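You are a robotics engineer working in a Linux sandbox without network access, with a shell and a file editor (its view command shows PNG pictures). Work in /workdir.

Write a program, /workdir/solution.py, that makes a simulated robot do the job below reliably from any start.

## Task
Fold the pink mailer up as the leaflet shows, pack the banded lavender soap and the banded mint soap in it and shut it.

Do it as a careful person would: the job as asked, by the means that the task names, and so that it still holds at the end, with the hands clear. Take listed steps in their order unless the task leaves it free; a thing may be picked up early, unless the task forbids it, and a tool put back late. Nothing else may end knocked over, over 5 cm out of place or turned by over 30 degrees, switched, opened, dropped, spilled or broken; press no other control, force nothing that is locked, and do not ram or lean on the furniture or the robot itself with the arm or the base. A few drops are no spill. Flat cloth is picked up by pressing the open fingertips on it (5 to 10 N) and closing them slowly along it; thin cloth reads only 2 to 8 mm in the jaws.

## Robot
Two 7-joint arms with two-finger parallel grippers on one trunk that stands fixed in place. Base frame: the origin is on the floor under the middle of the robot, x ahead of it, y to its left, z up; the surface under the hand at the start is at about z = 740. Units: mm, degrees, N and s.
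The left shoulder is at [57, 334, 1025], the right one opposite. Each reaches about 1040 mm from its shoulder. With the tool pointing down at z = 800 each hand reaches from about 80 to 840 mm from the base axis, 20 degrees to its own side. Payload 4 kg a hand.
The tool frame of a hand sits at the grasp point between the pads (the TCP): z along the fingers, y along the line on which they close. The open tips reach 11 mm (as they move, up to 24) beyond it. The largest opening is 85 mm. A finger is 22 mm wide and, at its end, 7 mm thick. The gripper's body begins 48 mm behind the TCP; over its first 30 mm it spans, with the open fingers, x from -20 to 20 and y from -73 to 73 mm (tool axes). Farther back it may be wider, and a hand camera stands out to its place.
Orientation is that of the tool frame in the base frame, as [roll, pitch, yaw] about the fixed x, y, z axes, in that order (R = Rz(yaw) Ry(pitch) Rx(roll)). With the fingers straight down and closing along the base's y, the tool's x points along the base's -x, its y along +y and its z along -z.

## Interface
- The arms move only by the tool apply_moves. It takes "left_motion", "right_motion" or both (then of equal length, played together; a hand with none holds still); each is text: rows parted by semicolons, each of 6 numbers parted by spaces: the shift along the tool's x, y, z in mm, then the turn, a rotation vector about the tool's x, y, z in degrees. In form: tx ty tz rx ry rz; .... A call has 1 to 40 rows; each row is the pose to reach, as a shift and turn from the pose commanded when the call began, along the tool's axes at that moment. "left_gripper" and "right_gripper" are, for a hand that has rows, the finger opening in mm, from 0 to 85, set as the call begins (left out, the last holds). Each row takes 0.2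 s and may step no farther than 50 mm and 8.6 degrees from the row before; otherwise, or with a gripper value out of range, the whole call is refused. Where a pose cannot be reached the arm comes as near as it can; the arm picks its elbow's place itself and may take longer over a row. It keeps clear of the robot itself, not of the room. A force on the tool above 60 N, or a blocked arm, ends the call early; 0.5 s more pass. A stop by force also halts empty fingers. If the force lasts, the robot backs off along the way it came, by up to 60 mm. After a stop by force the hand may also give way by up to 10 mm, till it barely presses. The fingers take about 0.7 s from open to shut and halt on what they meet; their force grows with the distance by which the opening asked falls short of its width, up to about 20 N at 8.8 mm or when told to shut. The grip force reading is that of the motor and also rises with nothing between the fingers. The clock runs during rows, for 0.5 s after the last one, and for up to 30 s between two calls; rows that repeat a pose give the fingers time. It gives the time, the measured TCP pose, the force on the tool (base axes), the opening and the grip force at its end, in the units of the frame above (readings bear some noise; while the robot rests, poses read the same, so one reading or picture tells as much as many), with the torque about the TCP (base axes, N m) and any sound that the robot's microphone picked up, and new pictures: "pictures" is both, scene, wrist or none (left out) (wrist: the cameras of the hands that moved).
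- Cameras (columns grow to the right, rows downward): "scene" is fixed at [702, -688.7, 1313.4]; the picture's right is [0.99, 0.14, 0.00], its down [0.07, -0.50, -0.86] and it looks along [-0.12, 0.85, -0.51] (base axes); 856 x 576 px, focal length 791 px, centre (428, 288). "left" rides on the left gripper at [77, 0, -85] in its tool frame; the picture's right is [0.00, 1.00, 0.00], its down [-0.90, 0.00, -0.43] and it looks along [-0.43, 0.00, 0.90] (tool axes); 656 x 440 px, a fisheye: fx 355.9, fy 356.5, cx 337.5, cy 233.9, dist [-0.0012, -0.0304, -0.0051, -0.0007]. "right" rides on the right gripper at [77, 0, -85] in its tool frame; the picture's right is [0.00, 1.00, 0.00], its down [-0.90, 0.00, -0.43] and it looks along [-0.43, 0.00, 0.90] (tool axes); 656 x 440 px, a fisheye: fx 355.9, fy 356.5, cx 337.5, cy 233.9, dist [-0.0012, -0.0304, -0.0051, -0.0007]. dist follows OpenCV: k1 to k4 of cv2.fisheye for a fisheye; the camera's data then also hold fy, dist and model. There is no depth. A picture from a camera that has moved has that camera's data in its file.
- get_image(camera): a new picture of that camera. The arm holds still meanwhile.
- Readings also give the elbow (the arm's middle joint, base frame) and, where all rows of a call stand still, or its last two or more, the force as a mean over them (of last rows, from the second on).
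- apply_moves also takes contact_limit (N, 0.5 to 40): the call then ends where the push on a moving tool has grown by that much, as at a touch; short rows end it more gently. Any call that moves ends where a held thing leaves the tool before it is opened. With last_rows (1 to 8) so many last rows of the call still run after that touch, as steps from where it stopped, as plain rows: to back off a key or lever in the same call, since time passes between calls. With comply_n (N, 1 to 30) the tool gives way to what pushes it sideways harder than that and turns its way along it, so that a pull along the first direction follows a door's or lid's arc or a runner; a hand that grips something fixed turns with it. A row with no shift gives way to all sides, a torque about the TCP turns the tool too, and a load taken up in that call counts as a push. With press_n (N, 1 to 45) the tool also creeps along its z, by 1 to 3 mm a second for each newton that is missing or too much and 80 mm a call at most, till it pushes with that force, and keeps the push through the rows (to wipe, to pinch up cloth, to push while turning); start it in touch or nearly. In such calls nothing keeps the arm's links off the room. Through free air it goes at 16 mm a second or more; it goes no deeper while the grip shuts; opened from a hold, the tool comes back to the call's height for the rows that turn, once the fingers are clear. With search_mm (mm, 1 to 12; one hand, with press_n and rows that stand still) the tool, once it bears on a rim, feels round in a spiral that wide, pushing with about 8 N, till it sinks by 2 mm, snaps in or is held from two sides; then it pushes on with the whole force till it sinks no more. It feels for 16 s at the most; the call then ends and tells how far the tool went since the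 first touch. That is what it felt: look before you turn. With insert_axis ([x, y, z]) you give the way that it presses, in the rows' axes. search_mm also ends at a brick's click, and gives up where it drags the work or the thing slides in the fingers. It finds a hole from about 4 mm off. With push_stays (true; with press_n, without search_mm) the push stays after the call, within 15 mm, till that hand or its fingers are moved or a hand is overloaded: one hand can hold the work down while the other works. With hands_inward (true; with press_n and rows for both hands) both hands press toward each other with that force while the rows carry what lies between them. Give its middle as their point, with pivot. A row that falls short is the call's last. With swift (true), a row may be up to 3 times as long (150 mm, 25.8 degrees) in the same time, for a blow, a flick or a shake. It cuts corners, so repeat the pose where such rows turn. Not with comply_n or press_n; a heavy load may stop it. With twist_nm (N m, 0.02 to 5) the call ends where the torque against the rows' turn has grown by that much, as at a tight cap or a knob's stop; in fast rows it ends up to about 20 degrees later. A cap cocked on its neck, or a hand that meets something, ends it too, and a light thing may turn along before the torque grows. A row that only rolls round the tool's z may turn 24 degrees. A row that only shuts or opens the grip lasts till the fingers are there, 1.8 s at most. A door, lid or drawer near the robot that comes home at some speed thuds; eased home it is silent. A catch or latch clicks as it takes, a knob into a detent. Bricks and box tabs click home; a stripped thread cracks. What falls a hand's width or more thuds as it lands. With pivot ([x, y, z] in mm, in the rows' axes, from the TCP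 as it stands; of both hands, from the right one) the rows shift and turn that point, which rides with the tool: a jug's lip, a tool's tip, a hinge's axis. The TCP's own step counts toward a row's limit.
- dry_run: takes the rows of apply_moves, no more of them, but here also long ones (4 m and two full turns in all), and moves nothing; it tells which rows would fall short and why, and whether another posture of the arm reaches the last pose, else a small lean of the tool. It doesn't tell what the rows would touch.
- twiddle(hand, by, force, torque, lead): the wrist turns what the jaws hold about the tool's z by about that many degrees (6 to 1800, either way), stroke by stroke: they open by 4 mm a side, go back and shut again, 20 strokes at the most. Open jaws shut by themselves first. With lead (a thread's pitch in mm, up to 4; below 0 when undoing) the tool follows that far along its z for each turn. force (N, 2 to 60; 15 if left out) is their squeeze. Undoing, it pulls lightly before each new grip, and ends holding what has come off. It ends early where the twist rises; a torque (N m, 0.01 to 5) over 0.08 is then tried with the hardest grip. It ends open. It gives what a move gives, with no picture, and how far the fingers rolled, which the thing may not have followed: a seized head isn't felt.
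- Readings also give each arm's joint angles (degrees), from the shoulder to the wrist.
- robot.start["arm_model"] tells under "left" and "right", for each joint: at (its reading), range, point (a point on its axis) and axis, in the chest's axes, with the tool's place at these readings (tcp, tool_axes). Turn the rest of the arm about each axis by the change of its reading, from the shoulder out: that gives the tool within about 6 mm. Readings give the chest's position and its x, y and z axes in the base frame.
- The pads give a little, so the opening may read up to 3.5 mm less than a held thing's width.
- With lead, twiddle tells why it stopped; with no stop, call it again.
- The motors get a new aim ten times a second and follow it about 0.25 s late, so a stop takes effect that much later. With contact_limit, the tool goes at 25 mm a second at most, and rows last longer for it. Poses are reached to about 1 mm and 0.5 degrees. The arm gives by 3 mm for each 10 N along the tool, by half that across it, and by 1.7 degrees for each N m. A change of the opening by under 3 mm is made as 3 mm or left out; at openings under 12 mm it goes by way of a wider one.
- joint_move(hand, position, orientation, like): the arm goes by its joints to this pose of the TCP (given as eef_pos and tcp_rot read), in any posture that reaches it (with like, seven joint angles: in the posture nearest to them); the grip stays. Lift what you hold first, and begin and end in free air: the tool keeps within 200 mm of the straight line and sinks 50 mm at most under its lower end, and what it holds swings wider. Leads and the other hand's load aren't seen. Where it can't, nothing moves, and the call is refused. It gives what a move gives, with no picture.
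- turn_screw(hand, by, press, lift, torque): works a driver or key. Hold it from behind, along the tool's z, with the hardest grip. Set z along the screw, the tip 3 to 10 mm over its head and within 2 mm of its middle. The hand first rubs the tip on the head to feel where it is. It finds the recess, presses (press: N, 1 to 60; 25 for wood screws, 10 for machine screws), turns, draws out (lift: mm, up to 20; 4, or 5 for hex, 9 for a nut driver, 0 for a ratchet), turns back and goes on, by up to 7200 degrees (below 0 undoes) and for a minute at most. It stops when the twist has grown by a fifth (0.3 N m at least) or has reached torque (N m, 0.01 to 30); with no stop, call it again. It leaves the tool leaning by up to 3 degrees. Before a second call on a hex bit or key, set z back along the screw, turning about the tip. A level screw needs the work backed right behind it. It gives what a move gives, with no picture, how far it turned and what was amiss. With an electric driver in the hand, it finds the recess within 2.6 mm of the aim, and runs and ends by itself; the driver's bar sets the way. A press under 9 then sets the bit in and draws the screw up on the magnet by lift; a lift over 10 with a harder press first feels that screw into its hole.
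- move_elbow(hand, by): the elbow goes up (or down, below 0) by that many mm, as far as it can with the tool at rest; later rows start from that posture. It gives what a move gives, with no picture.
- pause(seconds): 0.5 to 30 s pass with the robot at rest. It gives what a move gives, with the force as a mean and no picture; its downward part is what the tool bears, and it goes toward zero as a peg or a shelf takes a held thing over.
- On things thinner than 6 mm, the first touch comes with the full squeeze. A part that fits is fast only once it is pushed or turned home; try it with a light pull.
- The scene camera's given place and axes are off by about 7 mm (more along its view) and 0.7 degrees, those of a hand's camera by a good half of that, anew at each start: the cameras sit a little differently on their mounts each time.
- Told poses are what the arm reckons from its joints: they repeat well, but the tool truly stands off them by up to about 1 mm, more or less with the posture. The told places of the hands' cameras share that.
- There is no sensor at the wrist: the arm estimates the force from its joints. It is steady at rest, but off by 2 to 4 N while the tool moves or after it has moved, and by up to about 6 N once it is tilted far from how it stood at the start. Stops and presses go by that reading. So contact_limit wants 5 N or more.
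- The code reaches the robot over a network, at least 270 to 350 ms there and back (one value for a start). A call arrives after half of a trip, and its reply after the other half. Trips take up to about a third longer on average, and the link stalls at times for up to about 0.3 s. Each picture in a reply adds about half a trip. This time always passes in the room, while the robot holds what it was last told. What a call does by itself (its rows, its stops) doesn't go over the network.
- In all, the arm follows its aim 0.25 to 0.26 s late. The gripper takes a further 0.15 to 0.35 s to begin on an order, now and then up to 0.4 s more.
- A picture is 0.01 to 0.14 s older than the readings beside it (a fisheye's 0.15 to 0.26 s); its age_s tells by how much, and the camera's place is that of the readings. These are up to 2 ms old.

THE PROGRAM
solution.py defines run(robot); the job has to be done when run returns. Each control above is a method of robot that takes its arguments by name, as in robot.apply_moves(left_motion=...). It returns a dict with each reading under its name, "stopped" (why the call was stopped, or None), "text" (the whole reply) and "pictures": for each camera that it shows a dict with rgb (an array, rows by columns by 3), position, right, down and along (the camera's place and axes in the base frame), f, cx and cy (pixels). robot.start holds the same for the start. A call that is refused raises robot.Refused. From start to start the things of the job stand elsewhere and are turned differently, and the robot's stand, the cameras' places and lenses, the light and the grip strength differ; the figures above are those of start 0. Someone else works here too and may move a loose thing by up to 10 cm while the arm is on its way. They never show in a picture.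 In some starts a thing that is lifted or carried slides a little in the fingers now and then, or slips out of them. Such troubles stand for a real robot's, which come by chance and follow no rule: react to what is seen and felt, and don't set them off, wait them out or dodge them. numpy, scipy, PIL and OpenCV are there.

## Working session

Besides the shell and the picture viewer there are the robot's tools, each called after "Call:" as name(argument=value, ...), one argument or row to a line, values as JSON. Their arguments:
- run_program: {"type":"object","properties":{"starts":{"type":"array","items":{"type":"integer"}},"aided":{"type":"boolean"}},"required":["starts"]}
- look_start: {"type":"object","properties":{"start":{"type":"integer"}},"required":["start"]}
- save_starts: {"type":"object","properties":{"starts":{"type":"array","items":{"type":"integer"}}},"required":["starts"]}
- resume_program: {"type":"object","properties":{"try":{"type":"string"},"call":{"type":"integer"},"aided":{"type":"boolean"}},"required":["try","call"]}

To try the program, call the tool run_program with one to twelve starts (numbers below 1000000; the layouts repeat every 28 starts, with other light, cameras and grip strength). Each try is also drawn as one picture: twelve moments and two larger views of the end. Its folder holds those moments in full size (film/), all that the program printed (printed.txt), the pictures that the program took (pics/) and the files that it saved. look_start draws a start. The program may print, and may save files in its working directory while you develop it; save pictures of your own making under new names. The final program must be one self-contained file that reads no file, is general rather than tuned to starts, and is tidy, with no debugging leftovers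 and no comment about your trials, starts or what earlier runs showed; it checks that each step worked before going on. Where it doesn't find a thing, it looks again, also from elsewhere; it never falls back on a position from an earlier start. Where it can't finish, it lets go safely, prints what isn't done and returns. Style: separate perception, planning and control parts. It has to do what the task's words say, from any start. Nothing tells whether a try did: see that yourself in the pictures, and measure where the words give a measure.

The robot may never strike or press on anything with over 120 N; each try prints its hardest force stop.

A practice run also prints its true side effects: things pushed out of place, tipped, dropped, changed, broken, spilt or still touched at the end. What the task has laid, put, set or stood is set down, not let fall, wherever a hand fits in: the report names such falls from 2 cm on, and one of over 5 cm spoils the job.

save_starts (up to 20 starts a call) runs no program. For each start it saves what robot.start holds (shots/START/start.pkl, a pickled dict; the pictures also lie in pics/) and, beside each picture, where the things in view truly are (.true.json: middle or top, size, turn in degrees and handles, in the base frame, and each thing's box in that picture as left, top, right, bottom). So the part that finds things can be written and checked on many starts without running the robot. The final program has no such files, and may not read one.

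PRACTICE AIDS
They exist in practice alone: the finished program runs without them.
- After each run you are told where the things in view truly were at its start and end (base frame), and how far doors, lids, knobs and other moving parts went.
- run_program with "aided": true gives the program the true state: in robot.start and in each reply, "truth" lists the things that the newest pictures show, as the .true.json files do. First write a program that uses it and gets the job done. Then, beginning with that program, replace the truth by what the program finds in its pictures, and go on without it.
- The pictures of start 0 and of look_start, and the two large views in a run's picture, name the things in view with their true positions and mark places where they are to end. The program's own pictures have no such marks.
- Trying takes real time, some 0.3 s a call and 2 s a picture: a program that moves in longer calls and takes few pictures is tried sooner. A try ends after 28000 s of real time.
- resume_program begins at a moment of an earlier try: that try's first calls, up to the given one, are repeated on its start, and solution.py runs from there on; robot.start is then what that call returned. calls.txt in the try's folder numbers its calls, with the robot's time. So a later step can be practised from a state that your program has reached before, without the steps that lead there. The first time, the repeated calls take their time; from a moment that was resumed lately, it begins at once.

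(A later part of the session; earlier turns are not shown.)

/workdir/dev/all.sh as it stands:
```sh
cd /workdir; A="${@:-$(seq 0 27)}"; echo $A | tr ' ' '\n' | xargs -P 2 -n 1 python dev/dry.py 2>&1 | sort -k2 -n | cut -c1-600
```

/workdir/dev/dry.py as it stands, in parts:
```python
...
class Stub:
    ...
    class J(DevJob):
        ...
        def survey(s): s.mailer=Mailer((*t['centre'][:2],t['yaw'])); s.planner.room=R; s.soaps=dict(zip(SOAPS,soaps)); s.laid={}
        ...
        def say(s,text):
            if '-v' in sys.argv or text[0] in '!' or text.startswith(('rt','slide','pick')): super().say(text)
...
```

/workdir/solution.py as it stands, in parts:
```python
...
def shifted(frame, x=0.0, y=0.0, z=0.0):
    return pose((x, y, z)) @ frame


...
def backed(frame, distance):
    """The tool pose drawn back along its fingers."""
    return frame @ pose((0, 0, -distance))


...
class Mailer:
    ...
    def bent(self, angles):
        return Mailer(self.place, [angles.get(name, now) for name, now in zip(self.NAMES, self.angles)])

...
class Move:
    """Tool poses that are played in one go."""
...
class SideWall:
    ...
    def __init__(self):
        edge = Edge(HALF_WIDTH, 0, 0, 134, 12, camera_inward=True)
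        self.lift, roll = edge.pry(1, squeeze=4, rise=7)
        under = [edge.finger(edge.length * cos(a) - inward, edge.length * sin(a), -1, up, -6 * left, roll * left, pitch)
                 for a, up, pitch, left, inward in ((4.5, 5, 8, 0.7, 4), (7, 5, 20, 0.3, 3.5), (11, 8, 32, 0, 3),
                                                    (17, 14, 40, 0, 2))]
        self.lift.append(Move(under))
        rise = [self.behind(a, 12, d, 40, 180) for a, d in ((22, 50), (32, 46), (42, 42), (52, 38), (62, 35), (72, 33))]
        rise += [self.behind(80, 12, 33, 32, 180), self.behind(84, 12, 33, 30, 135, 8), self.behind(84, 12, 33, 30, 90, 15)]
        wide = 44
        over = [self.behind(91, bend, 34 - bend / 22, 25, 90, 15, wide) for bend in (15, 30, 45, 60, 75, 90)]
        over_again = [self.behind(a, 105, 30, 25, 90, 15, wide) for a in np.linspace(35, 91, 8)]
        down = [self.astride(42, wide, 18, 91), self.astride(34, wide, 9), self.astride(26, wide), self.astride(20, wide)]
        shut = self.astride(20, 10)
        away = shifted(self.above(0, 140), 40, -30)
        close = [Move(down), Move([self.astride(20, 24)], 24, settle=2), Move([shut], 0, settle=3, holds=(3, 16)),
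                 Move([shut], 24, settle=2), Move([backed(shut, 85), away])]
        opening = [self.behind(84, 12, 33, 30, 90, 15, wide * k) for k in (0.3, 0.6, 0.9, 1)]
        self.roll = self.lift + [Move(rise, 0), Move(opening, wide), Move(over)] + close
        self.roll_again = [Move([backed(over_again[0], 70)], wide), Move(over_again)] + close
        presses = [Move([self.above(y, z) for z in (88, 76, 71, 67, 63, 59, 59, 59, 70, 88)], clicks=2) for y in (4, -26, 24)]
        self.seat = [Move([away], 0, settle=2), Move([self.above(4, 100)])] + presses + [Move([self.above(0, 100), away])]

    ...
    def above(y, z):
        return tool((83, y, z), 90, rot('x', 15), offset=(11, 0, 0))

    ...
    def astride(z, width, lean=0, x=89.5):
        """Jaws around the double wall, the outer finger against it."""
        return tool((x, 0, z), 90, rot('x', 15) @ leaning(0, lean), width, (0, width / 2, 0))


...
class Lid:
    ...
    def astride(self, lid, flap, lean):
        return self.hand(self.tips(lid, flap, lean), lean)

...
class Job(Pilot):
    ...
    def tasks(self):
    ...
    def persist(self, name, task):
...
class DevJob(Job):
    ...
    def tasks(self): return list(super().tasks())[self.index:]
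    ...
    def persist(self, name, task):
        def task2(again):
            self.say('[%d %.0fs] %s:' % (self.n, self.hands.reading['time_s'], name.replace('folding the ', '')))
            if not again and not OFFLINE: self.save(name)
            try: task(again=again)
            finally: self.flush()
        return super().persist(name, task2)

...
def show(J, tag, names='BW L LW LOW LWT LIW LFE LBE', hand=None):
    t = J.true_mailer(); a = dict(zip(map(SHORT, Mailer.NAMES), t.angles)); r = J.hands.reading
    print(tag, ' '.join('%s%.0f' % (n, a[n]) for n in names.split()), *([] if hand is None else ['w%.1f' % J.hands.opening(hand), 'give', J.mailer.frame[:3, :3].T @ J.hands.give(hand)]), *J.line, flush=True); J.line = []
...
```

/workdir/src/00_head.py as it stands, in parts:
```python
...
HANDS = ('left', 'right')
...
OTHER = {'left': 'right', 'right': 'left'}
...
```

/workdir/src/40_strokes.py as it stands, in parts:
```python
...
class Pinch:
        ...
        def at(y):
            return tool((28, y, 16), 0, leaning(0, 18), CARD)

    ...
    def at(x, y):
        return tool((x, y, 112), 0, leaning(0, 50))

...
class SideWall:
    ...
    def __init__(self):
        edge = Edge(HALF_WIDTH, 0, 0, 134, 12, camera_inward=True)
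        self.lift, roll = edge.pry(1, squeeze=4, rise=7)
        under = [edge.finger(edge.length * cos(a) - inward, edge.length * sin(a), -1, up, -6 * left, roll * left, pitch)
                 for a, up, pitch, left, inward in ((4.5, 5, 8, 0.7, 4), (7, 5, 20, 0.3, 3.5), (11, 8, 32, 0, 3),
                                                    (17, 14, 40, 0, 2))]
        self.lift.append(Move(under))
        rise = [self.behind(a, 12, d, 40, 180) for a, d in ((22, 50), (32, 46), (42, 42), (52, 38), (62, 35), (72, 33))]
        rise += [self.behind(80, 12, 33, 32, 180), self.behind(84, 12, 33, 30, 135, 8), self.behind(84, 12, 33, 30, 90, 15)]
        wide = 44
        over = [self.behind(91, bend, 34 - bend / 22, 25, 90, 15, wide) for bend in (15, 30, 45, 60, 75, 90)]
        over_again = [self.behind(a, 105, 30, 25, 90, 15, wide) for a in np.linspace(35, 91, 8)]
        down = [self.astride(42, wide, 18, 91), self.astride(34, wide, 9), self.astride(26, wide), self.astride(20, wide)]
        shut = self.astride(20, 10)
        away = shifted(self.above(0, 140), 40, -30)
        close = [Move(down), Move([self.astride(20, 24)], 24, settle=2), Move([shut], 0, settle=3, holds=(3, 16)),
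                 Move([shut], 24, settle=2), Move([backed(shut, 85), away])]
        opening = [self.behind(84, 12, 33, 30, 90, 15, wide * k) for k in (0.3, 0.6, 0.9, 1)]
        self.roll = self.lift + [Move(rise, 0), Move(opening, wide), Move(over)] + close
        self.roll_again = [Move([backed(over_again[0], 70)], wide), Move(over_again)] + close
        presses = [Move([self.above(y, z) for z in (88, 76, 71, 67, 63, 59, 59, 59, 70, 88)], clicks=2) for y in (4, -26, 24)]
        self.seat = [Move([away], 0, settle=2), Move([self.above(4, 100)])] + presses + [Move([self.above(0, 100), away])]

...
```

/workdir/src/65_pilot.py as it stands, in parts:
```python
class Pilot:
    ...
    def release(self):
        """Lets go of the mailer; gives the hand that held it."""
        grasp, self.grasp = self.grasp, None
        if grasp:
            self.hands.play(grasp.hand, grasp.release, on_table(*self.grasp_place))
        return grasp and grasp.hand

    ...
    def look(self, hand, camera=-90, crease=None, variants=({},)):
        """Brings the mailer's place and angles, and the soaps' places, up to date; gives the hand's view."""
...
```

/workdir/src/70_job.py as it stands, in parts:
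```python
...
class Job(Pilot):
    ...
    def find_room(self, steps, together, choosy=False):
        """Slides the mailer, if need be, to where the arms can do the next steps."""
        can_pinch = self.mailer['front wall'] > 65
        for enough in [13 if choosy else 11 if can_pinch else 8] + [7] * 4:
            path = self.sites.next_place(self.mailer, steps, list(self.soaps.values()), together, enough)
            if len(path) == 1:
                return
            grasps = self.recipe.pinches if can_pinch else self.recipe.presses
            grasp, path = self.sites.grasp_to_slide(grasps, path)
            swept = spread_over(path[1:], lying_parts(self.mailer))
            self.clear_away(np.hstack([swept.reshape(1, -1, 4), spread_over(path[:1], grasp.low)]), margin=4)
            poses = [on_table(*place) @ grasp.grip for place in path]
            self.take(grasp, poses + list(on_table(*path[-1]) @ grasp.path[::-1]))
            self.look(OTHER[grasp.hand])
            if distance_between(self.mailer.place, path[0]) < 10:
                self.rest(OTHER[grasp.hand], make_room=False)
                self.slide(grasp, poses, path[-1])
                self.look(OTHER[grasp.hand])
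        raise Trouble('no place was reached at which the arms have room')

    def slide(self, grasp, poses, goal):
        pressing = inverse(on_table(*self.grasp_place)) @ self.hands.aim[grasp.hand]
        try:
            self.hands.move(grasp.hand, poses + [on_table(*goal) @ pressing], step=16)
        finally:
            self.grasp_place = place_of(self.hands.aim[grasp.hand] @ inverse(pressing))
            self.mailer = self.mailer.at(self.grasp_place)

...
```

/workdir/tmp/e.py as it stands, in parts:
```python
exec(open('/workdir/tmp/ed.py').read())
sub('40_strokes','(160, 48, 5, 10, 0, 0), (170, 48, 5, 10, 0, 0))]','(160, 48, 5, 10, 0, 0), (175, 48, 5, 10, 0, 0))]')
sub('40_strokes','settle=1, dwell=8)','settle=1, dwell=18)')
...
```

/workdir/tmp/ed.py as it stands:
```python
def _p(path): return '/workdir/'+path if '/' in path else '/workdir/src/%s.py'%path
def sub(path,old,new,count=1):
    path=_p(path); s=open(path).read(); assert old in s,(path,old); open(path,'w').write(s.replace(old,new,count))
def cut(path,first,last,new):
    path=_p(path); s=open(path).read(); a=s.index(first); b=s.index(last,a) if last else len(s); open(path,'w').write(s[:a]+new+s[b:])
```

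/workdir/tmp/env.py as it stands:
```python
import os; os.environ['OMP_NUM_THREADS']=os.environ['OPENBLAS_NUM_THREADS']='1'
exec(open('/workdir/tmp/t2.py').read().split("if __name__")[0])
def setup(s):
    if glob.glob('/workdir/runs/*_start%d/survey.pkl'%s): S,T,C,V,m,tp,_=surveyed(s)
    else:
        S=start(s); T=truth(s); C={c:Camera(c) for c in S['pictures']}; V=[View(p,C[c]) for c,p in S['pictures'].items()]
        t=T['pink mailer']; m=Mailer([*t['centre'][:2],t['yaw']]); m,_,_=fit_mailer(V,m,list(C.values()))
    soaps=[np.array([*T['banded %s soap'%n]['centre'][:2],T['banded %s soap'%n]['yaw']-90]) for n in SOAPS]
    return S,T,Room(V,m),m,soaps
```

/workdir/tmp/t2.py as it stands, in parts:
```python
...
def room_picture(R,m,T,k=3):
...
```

Call:
resume_program(
  try="045_start245",
  call=215,
  aided=true,
)

```text
start 245: the program ran to its end; ended at 903 s after 94 calls; force stops 0; side effects: mailer front is still touched; picture: runs/054_start245/film.png
truly, at the start (base frame, mm): pink mailer middle [558.0, 363.0, 741.0], turned 9.0 degrees; banded lavender soap middle [343.0, 551.0, 749.0], turned 10.0 degrees; pink mailer inside top [558.0, 367.0, 743.0], turned 9.0 degrees; banded mint soap middle [870.0, 585.0, 749.0], turned -133.0 degrees; pink mailer left back ear middle [438.0, 430.0, 741.0], turned to 0.0 degrees (shut 90.0, open 0.0); pink mailer left lid wing middle [432.0, 517.0, 741.0], turned to 0.0 degrees (shut 90.0, open 0.0); pink mailer left outer wall middle [439.0, 344.0, 741.0], turned to -0.0 degrees (shut 90.0, open 0.0); pink mailer left wall top middle [403.0, 339.0, 741.0], turned to 0.0 degrees (shut 90.0, open 0.0); pink mailer left inner wall middle [369.0, 333.0, 741.0], turned to 0.0 degrees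 (shut 90.0, open 0.0); pink mailer back wall middle [545.0, 448.0, 741.0], turned to -0.0 degrees (shut 90.0, open 0.0); pink mailer left front ear middle [464.0, 262.0, 741.0], turned to -0.0 degrees (shut 90.0, open 0.0); pink mailer lid middle [532.0, 532.0, 741.0], turned to -0.0 degrees (shut 90.0, open 0.0); pink mailer tuck flap middle [520.0, 612.0, 741.0], turned to -0.0 degrees (shut 90.0, open 0.0); pink mailer front wall middle [572.0, 277.0, 741.0], turned to 0.0 degrees (shut 90.0, open 0.0); pink mailer right back ear middle [653.0, 463.0, 741.0], turned to 0.0 degrees (shut 90.0, open 0.0); pink mailer right lid wing middle [632.0, 548.0, 741.0], turned to 0.0 degrees (shut 90.0, open 0.0)
truly, at the end (base frame, mm): pink mailer middle [503.0, 326.0, 741.0], turned -81.0 degrees; banded lavender soap middle [320.0, 679.0, 749.0], turned -127.0 degrees; pink mailer inside top [507.0, 326.0, 743.0], turned -81.0 degrees; banded mint soap middle [870.0, 585.0, 749.0], turned -133.0 degrees; pink mailer front wall middle [450.0, 317.0, 774.0], turned to 89.8 degrees (shut 90.0, open 0.0); pink mailer right front ear middle [487.0, 234.0, 773.0], turned to 81.9 degrees (shut 90.0, open 0.0); pink mailer right back ear middle [550.0, 246.0, 775.0], turned to 87.9 degrees (shut 90.0, open 0.0); pink mailer right outer wall middle [522.0, 206.0, 742.0], turned to 0.2 degrees (shut 90.0, open 0.0); pink mailer back wall middle [561.0, 335.0, 774.0], turned to 82.4 degrees (shut 90.0, open 0.0); pink mailer left front ear middle [460.0, 406.0, 773.0], turned to 86.3 degrees (shut 90.0, open 0.0); pink mailer right wall top middle [527.0, 171.0, 742.0], turned to -0.1 degrees (shut 90.0, open 0.0); pink mailer left back ear middle [524.0, 416.0, 775.0], turned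 to 86.7 degrees (shut 90.0, open 0.0); pink mailer left inner wall middle [488.0, 426.0, 812.0], turned to 70.8 degrees (shut 90.0, open 0.0); pink mailer lid middle [571.0, 336.0, 858.0], turned to 0.6 degrees (shut 90.0, open 0.0); pink mailer left outer wall middle [486.0, 433.0, 767.0], turned to 50.7 degrees (shut 90.0, open 0.0); pink mailer right lid wing middle [587.0, 236.0, 858.0], turned to 0.0 degrees (shut 90.0, open 0.0)
truly, parts that move: pink mailer left back ear turns from 90 (shut) to 0 (open) degrees: 0 at the start, 0 to 95.3 on the way, 86.7 at the end; pink mailer left lid wing turns from 90 (shut) to 0 (open) degrees: 0 at the start, 0 to 6.6 on the way, 1 at the end; pink mailer left outer wall turns from 90 (shut) to 0 (open) degrees: -0 at the start, -0 to 90.4 on the way, 50.7 at the end; pink mailer left wall top turns from 90 (shut) to 0 (open) degrees: 0 at the start, -0.6 to 64 on the way, 33.3 at the end; pink mailer left inner wall turns from 90 (shut) to 0 (open) degrees: 0 at the start, 0 to 122.1 on the way, 70.8 at the end; pink mailer back wall turns from 90 (shut) to 0 (open) degrees: -0 at the start, -0 to 89.8 on the way, 82.4 at the end; pink mailer left front ear turns from 90 (shut) to 0 (open) degrees: -0 at the start, -0 to 90 on the way, 86.3 at the end; pink mailer lid turns from 90 (shut) to 0 (open) degrees: -0 at the start, -0.2 to 8.2 on the way, 0.6 at the end
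[215 672s] left outer wall: G217r L225l e(0.7 -0.3 0.1) BW85/76 slider [406. 329. -94.]>[500. 330. -80.] L230l e(0.4 0.2 -0.2) BW85/76 S230l L248l LOW=49 e(-0.0 0.8 -0.5)
Trouble in folding the left outer wall: it stands at 49 degrees
  m0 BW77 FW90 LOW49 LWT33 LIW66 LBE87 LFE86 w0.0 give [-0.5 -0.2  0.4] [250 764s] left outer wall: L253l LOW=50 e(0.0 -1.2 -0.5) FW88/80 LFE90/82 G253r L262l e(0.3 1.2 -0.1) S262l
  m1 BW89 FW91 LOW49 LWT33 LIW67 LBE87 LFE87 w0.0 give [-0.7  0.8  0.9]
  m2 BW86 FW90 LOW49 LWT33 LIW66 LBE87 LFE86 w0.0 give [-0.3 -0.  -0.3]
  m3 BW85 FW90 LOW49 LWT33 LIW66 LBE87 LFE86 w43.9 give [-0.3  0.4  0.5]
  m4 BW85 FW90 LOW83 LWT33 LIW76 LBE88 LFE89 w43.9 give [ 0.  -0.2  0.7]
  m5 BW85 FW90 LOW90 LWT33 LIW97 LBE90 LFE90 w44.4 give [-0.6 -0.3 -0. ]
  m6 BW84 FW90 LOW90 LWT33 LIW112 LBE89 LFE90 w24.4 give [-1.2 -0.2  0.4]
  m7 BW84 FW90 LOW90 LWT33 LIW121 LBE90 LFE90 w9.2 give [-1.   0.1 -0.3]
  m8 BW84 FW90 LOW90 LWT33 LIW113 LBE89 LFE90 w24.4 give [ 0.2 -0.  -0.1]
  m9 BW83 FW90 LOW51 LWT33 LIW70 LBE87 LFE86 w23.9 give [-0.4  0.   0.2]
L279l LOW=50 e(0.8 -0.8 0.0)
Trouble in folding the left outer wall: it stands at 50 degrees
  m0 BW82 FW90 LOW50 LWT33 LIW69 LBE87 LFE86 w0.0 give [-0.4 -0.1  0. ] [281 835s] left outer wall: L284l LOW=50 e(0.5 -1.5 -0.1) FW89/80 LFE90/82 G284r L292l e(0.0 1.0 -0.5) S292l
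  m1 BW90 FW91 LOW50 LWT33 LIW70 LBE87 LFE87 w0.0 give [-0.3  0.1  0.9]
  m2 BW86 FW90 LOW50 LWT33 LIW70 LBE87 LFE86 w0.0 give [-0.2 -0.1  0.3]
  m3 BW85 FW90 LOW50 LWT33 LIW70 LBE87 LFE86 w44.4 give [0.2 0.  0.4]
  m4 BW85 FW90 LOW83 LWT33 LIW78 LBE88 LFE89 w44.4 give [ 0.1 -0.1  0.1]
  m5 BW85 FW90 LOW90 LWT33 LIW97 LBE90 LFE90 w44.9 give [0.1 0.8 1.4]
  m6 BW85 FW90 LOW90 LWT33 LIW113 LBE90 LFE90 w24.4 give [-0.7  0.6  1.1]
  m7 BW85 FW90 LOW90 LWT33 LIW122 LBE90 LFE90 w9.2 give [-0.7  0.5  0.4]
  m8 BW85 FW90 LOW90 LWT33 LIW114 LBE90 LFE90 w24.4 give [-0.2 -0.3  0.3]
  m9 BW82 FW90 LOW51 LWT33 LIW71 LBE87 LFE86 w23.9 give [-0.5 -0.7 -0.5]
L309l LOW=49 e(1.1 0.3 -0.3)
Trouble in folding the left outer wall: it stands at 49 degrees
   =False BW82 L1 FW90 LOW51 LWT33 LIW71 LBE87 LFE86
FW90 BW82 L1 TF1 LOW51 LWT33 LIW71 LFE86 LBE87 LW1 ROW0 RWT-0 RIW-0 RFE82 RBE88 RW0
calls 309 sim 901 real 569 {'apply_moves': [67, 171], 'joint_move': [9, 61]}
```

```bash
cd /workdir && python - <<'E'
exec(open('tmp/ed.py').read())
cut('40_strokes',"        down = [self.astride(42","        opening = [","""        down = [self.astride(42, wide, 18, 91), self.astride(34, wide, 9), self.astride(26, wide)]
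        shut, pulled = self.astride(26, 10), self.astride(12, 10)
        away = shifted(self.above(0, 140), 40, -30)
        close = [Move(down), Move([self.astride(26, 24)], 24, settle=2), Move([shut], 0, settle=3, holds=(3, 16)),
                 Move([pulled], step=4), Move([pulled], 24, settle=2), Move([backed(shut, 80), away])]
""")
E
cat > tmp/x7.py <<'E'
def experiment(J):
    T=J.tasks()
    J.TRIES=3
    J.mailer=J.mailer.bent({'front wall':90})
    play=J.hands.play
    def play2(hand,moves,F,carrying=False):
        if len(moves)>6:
            for i,m in enumerate(moves):
                play(hand,[m],F)
                if i>len(moves)-7: J.say('F%s' % (F[:3, :3].T @ J.hands.reading[hand + '_force']).round()); show(J,'  m%d'%i,'BW FW LOW LWT LIW LBE LFE',hand)
        else: play(hand,moves,F,carrying)
    J.hands.play=play2
    for name,task in T[1:3]:
        ok=J.persist(name,task); show(J,'   =%s'%ok,'BW L FW LOW LWT LIW LBE LFE')
        if not ok: break
E
./mk runs/045_start245/state_215.pkl tmp/x7.py && python -c "import ast;ast.parse(open('/workdir/solution.py').read())" && python dev/dry.py 25 | cut -c1-300
```

```text
== 25 [518. -47. -66.] sim 905 cpu 7 jm [20, 168]: l [522 -47 -59]>[560  0 -80] pickm r t29 ok
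```

Call:
resume_program(
  try="045_start245",
  call=215,
  aided=true,
)

```text
start 245: the program ran to its end; ended at 909 s after 98 calls; force stops 0; side effects: mailer front is still touched; picture: runs/055_start245/film.png
truly, at the start (base frame, mm): pink mailer middle [558.0, 363.0, 741.0], turned 9.0 degrees; banded lavender soap middle [343.0, 551.0, 749.0], turned 10.0 degrees; pink mailer inside top [558.0, 367.0, 743.0], turned 9.0 degrees; banded mint soap middle [870.0, 585.0, 749.0], turned -133.0 degrees; pink mailer left back ear middle [438.0, 430.0, 741.0], turned to 0.0 degrees (shut 90.0, open 0.0); pink mailer left lid wing middle [432.0, 517.0, 741.0], turned to 0.0 degrees (shut 90.0, open 0.0); pink mailer left outer wall middle [439.0, 344.0, 741.0], turned to -0.0 degrees (shut 90.0, open 0.0); pink mailer left wall top middle [403.0, 339.0, 741.0], turned to 0.0 degrees (shut 90.0, open 0.0); pink mailer left inner wall middle [369.0, 333.0, 741.0], turned to 0.0 degrees (shut 90.0, open 0.0); pink mailer back wall middle [545.0, 448.0, 741.0], turned to -0.0 degrees (shut 90.0, open 0.0); pink mailer left front ear middle [464.0, 262.0, 741.0], turned to -0.0 degrees (shut 90.0, open 0.0); pink mailer lid middle [532.0, 532.0, 741.0], turned to -0.0 degrees (shut 90.0, open 0.0); pink mailer tuck flap middle [520.0, 612.0, 741.0], turned to -0.0 degrees (shut 90.0, open 0.0); pink mailer front wall middle [572.0, 277.0, 741.0], turned to 0.0 degrees (shut 90.0, open 0.0); pink mailer right back ear middle [653.0, 463.0, 741.0], turned to 0.0 degrees (shut 90.0, open 0.0); pink mailer right lid wing middle [632.0, 548.0, 741.0], turned to 0.0 degrees (shut 90.0, open 0.0)
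truly, at the end (base frame, mm): pink mailer middle [502.0, 328.0, 741.0], turned -81.0 degrees; banded lavender soap middle [320.0, 679.0, 749.0], turned -127.0 degrees; pink mailer inside top [506.0, 328.0, 743.0], turned -81.0 degrees; banded mint soap middle [870.0, 585.0, 749.0], turned -133.0 degrees; pink mailer front wall middle [448.0, 319.0, 774.0], turned to 89.9 degrees (shut 90.0, open 0.0); pink mailer right front ear middle [486.0, 236.0, 773.0], turned to 81.9 degrees (shut 90.0, open 0.0); pink mailer right back ear middle [549.0, 248.0, 775.0], turned to 87.9 degrees (shut 90.0, open 0.0); pink mailer right outer wall middle [521.0, 208.0, 742.0], turned to 0.0 degrees (shut 90.0, open 0.0); pink mailer back wall middle [559.0, 337.0, 774.0], turned to 83.5 degrees (shut 90.0, open 0.0); pink mailer left front ear middle [458.0, 408.0, 773.0], turned to 86.3 degrees (shut 90.0, open 0.0); pink mailer right wall top middle [526.0, 173.0, 742.0], turned to -0.1 degrees (shut 90.0, open 0.0); pink mailer lid middle [568.0, 338.0, 858.0], turned to 0.8 degrees (shut 90.0, open 0.0); pink mailer left back ear middle [522.0, 418.0, 775.0], turned to 86.7 degrees (shut 90.0, open 0.0); pink mailer left inner wall middle [486.0, 427.0, 812.0], turned to 71.5 degrees (shut 90.0, open 0.0); pink mailer left outer wall middle [485.0, 435.0, 767.0], turned to 50.9 degrees (shut 90.0, open 0.0); pink mailer right lid wing middle [584.0, 238.0, 858.0], turned to 0.0 degrees (shut 90.0, open 0.0)
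truly, parts that move: pink mailer left back ear turns from 90 (shut) to 0 (open) degrees: 0 at the start, 0 to 94 on the way, 86.7 at the end; pink mailer left lid wing turns from 90 (shut) to 0 (open) degrees: 0 at the start, 0 to 7.3 on the way, 1.2 at the end; pink mailer left outer wall turns from 90 (shut) to 0 (open) degrees: -0 at the start, -0 to 90.5 on the way, 50.9 at the end; pink mailer left wall top turns from 90 (shut) to 0 (open) degrees: 0 at the start, -0.6 to 64.5 on the way, 33.2 at the end; pink mailer left inner wall turns from 90 (shut) to 0 (open) degrees: 0 at the start, 0 to 122.3 on the way, 71.5 at the end; pink mailer back wall turns from 90 (shut) to 0 (open) degrees: -0 at the start, -0 to 89.8 on the way, 83.5 at the end; pink mailer left front ear turns from 90 (shut) to 0 (open) degrees: -0 at the start, -0 to 89.9 on the way, 86.3 at the end; pink mailer lid turns from 90 (shut) to 0 (open) degrees: -0 at the start, -0.1 to 9.1 on the way, 0.8 at the end
  m7 BW77 FW90 LOW89 LWT63 LIW80 LBE91 LFE89 w44.4 give [-0.6  0.1  0.4] [215 672s] left outer wall: G217r L225l e(1.4 0.3 0.1) BW85/76 slider [405. 330. -94.]>[500. 330. -80.] L230l e(0.4 0.8 -0.3) BW85/76 S230l F[ 1. -2.  3.]
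  m8 BW77 FW90 LOW89 LWT58 LIW102 LBE89 LFE89 w25.5 give [-0.7  0.1  0.4] F[2. 0. 1.]
  m9 BW78 FW90 LOW90 LWT58 LIW122 LBE90 LFE90 w9.2 give [-1.  -0.2 -0.2] F[2. 2. 1.]
  m10 BW78 FW90 LOW90 LWT58 LIW122 LBE90 LFE90 w9.2 give [-0.4  0.1 13.5] F[ 1. -6. 28.]
  m11 BW79 FW90 LOW90 LWT50 LIW118 LBE90 LFE90 w24.4 give [ 0.1  0.1 13. ] F[ 4.  0. -1.]
  m12 BW79 FW90 LOW51 LWT33 LIW69 LBE87 LFE86 w23.9 give [-0.6 -0.   0.2] F[ 2. -1. -0.]
L249l LOW=49 e(0.1 0.7 -0.3)
Trouble in folding the left outer wall: it stands at 49 degrees
  m5 BW86 FW90 LOW90 LWT33 LIW95 LBE90 LFE90 w44.4 give [-1.1 -0.3  0.5] [251 764s] left outer wall: L254l LOW=50 e(-0.3 -1.3 -0.5) FW89/80 LFE90/82 G254r L263l e(0.3 0.7 0.2) S263l F[-1.  0.  1.]
  m6 BW86 FW90 LOW90 LWT33 LIW110 LBE90 LFE90 w25.3 give [-0.5  0.1  0.3] F[ 1.  1. -0.]
  m7 BW86 FW90 LOW90 LWT33 LIW122 LBE90 LFE90 w9.2 give [-1.2  0.2 -0.5] F[ 2.  1. -0.]
  m8 BW86 FW90 LOW90 LWT33 LIW120 LBE90 LFE90 w9.2 give [-1.2  0.1 13.2] F[-1. -5. 30.]
  m9 BW86 FW90 LOW90 LWT33 LIW114 LBE90 LFE90 w24.4 give [-1.4  0.4 12.5] F[3. 0. 2.]
  m10 BW84 FW90 LOW51 LWT33 LIW71 LBE87 LFE86 w23.9 give [-0.3  0.1  0.2] F[ 2. -1.  0.]
L281l LOW=50 e(0.7 0.3 -0.6)
Trouble in folding the left outer wall: it stands at 50 degrees
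  m5 BW84 FW90 LOW89 LWT33 LIW97 LBE89 LFE89 w44.9 give [-1.1 -0.1  0.3] [283 838s] left outer wall: L286l LOW=50 e(0.4 -0.9 -0.9) FW90/80 LFE90/82 G286r L295l e(0.7 -0.6 -0.1) S295l F[ 0. -0. -0.]
  m6 BW85 FW90 LOW90 LWT33 LIW113 LBE90 LFE90 w23.2 give [-1.2 -0.1  0.5] F[ 1.  2. -1.]
  m7 BW85 FW90 LOW90 LWT33 LIW121 LBE90 LFE90 w9.2 give [-0.7  0.1  0.1] F[-0.  1. -0.]
  m8 BW85 FW90 LOW90 LWT33 LIW120 LBE90 LFE90 w9.2 give [-0.5 -0.  13.3] F[-1. -6. 29.]
  m9 BW85 FW90 LOW90 LWT33 LIW114 LBE90 LFE90 w24.4 give [-0.5  0.7 12.5] F[ 3. -1. -1.]
  m10 BW84 FW90 LOW51 LWT33 LIW72 LBE87 LFE86 w23.9 give [ 0.4 -0.3  0.2] F[ 2.  0. -0.]
L313l LOW=50 e(0.9 -0.6 -0.1)
Trouble in folding the left outer wall: it stands at 50 degrees
   =False BW84 L1 FW90 LOW51 LWT33 LIW72 LBE87 LFE86
FW90 BW84 L1 TF1 LOW51 LWT33 LIW72 LFE86 LBE87 LW1 ROW0 RWT-0 RIW-0 RFE82 RBE88 RW0
calls 313 sim 908 real 583 {'apply_moves': [70, 176], 'joint_move': [10, 63]}
```

```bash
cd /workdir && python - <<'E'
exec(open('tmp/ed.py').read())
cut('40_strokes',"        down = [self.astride(42","        opening = [","""        down = [self.astride(42, wide, 18, 91), self.astride(34, wide, 9), self.astride(26, wide), self.astride(20, wide)]
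        shut, away = self.astride(20, 10), shifted(self.above(0, 140), 40, -30)
        close = [Move(down), Move([self.astride(20, 24)], 24, settle=2), Move([shut], 0, settle=3, holds=(3, 16)),
                 Move([shut], 24, settle=2), Move([backed(shut, 85), away])]
""")
E
python dev/dry.py -v 24 | head -5 | cut -c1-700; python - <<'E'
exec(open('/workdir/tmp/env.py').read())
S,T,R,m,soaps=setup(24)
im,px,outline=room_picture(R,m,T,4); outline(m.at((520,-30,-100)),(255,255,0)); cv2.imwrite('/workdir/tmp/a.png',im)
print({h:S[h+'_eef_pos'] for h in HANDS},S['chest position'],glob.glob('/workdir/runs/*_start24/survey.pkl'))
E
```

```text
[0 0s] finding the things:
[0 0s] front wall: G0r L7l  slider [674.  11. 103.]>[ 520.  -30. -100.] !10l:j6=1 !10l:mg=1 rtl-25(j1 sw7) L13l  G14r !14l:j6=1 !14l:mg=1 !14l:arms=-20 rtl-14(sw-4) L22l  S22l L31l FW=42 
[31 92s] front wall: G33l L40r  S40r L49r FW=86 
[49 132s] back wall: G50l L56r  S56r L66r BW=30 
[66 166s] back wall: G67l L73r  S73r L83r BW=95 
{'left': [501.7, 211.4, 1053.8], 'right': [525.1, -140.4, 1018.1]} [-0.0, -0.0, 1024.8] ['/workdir/runs/036_start24/survey.pkl']Traceback (most recent call last):
  File "/workdir/dev/dry.py", line 63, in <module>
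    for st in [a for a in sys.argv[1:] if a[0]!='-']: dry(int(st))
                                                      ~~~^^^^^^^^^
  File "/workdir/dev/dry.py", line 61, in dry
    print('== %d %s sim %.0f cpu %.0f jm %s: %s %s'%(st,m.place.round(),robot.t,time.time()-t0,job.spent.get('joint_move'),re.sub(r' sc14| w85| s50|(?<=pick)( )','',' '.join(job.line)).replace('pickl l t8 ','').replace('pickm r t8 ','').replace('slide','').replace('. ',' ').replace('.]',']').replace('[ ','[').replace('  ',' '),text),flush=True)
    ~~~~~^^^^^^^^^^^^^^^^^^^^^^^^^^^^^^^^^^^^^^^^^^^^^^^^^^^^^^^^^^^^^^^^^^^^^^^^^^^^^^^^^^^^^^^^^^^^^^^^^^^^^^^^^^^^^^^^^^^^^^^^^^^^^^^^^^^^^^^^^^^^^^^^^^^^^^^^^^^^^^^^^^^^^^^^^^^^^^^^^^^^^^^^^^^^^^^^^^^^^^^^^^^^^^^^^^^^^^^^^^^^^^^^^^^^^^^^^^^^^^^^^^^^^^^^^^^^^^^^^^^^^^^^^^^^^^^^^^^^^^^^^^^^^^^^^^^^^^^^^^^^^^^^^^^^^^^^^^^^^^^^^^^^^^^^^^^^^^^^^
BrokenPipeError: [Errno 32] Broken pipe
Exception ignored on flushing sys.stdout:
BrokenPipeError: [Errno 32] Broken pipe
```

View /workdir/tmp/a.png

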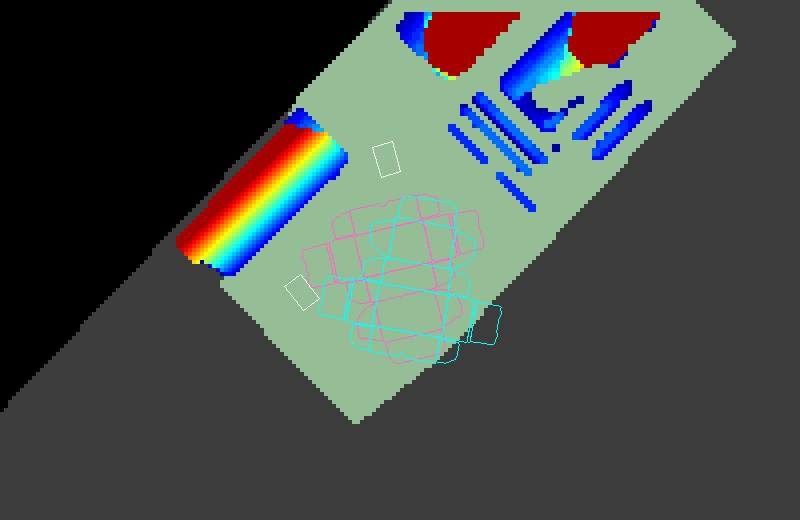

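```bash
cd /workdir && python - <<'E'
exec(open('tmp/ed.py').read())
sub('70_job',"""                self.slide(grasp, poses, path[-1])
                self.look(OTHER[grasp.hand])
""","""                self.slide(grasp, poses, path[-1])
                self.look(OTHER[grasp.hand] if can_pinch else self.release())
""")
E
bash dev/all.sh 24 19 2 9 && ./mk && cp -r src keep/src_056
```

```text
== 2 [403. -71. -89.] sim 1104 cpu 44 jm [45, 335]: r [398 -67 -86]>[380 -0 -70] r [379  2 -69]>[420 -0 -70] pickl l t0 r [418  0 -70]>[540 210 -90] pickm r t8 ok
== 9 [ 356. -109.  -92.] sim 1073 cpu 24 jm [35, 289]: l [356 -108 -92]>[380 -90 -40] l [380 -87 -46]>[340 -60 -80] pickl l t0 l [339 -64 -77]>[480 180 -100] sc10 pickm r t8 ok
== 19 [ 456. -588.  -44.] sim 1061 cpu 25 jm [29, 240]: pickl r t0 r [455 -587 -44]>[400 -330 -90] l [400 -329 -90]>[480 -300 -90] pickl r t8 pickm r t20 r [481 -301 -84]>[480 -330 -70] rtl4(sw21) ok
== 24 [674.  13. 103.] sim 1029 cpu 33 jm [38, 277]: r [674 11 103]>[520 -30 -100] pickl l t0 pickm r t50 pickm r t8 ok
```

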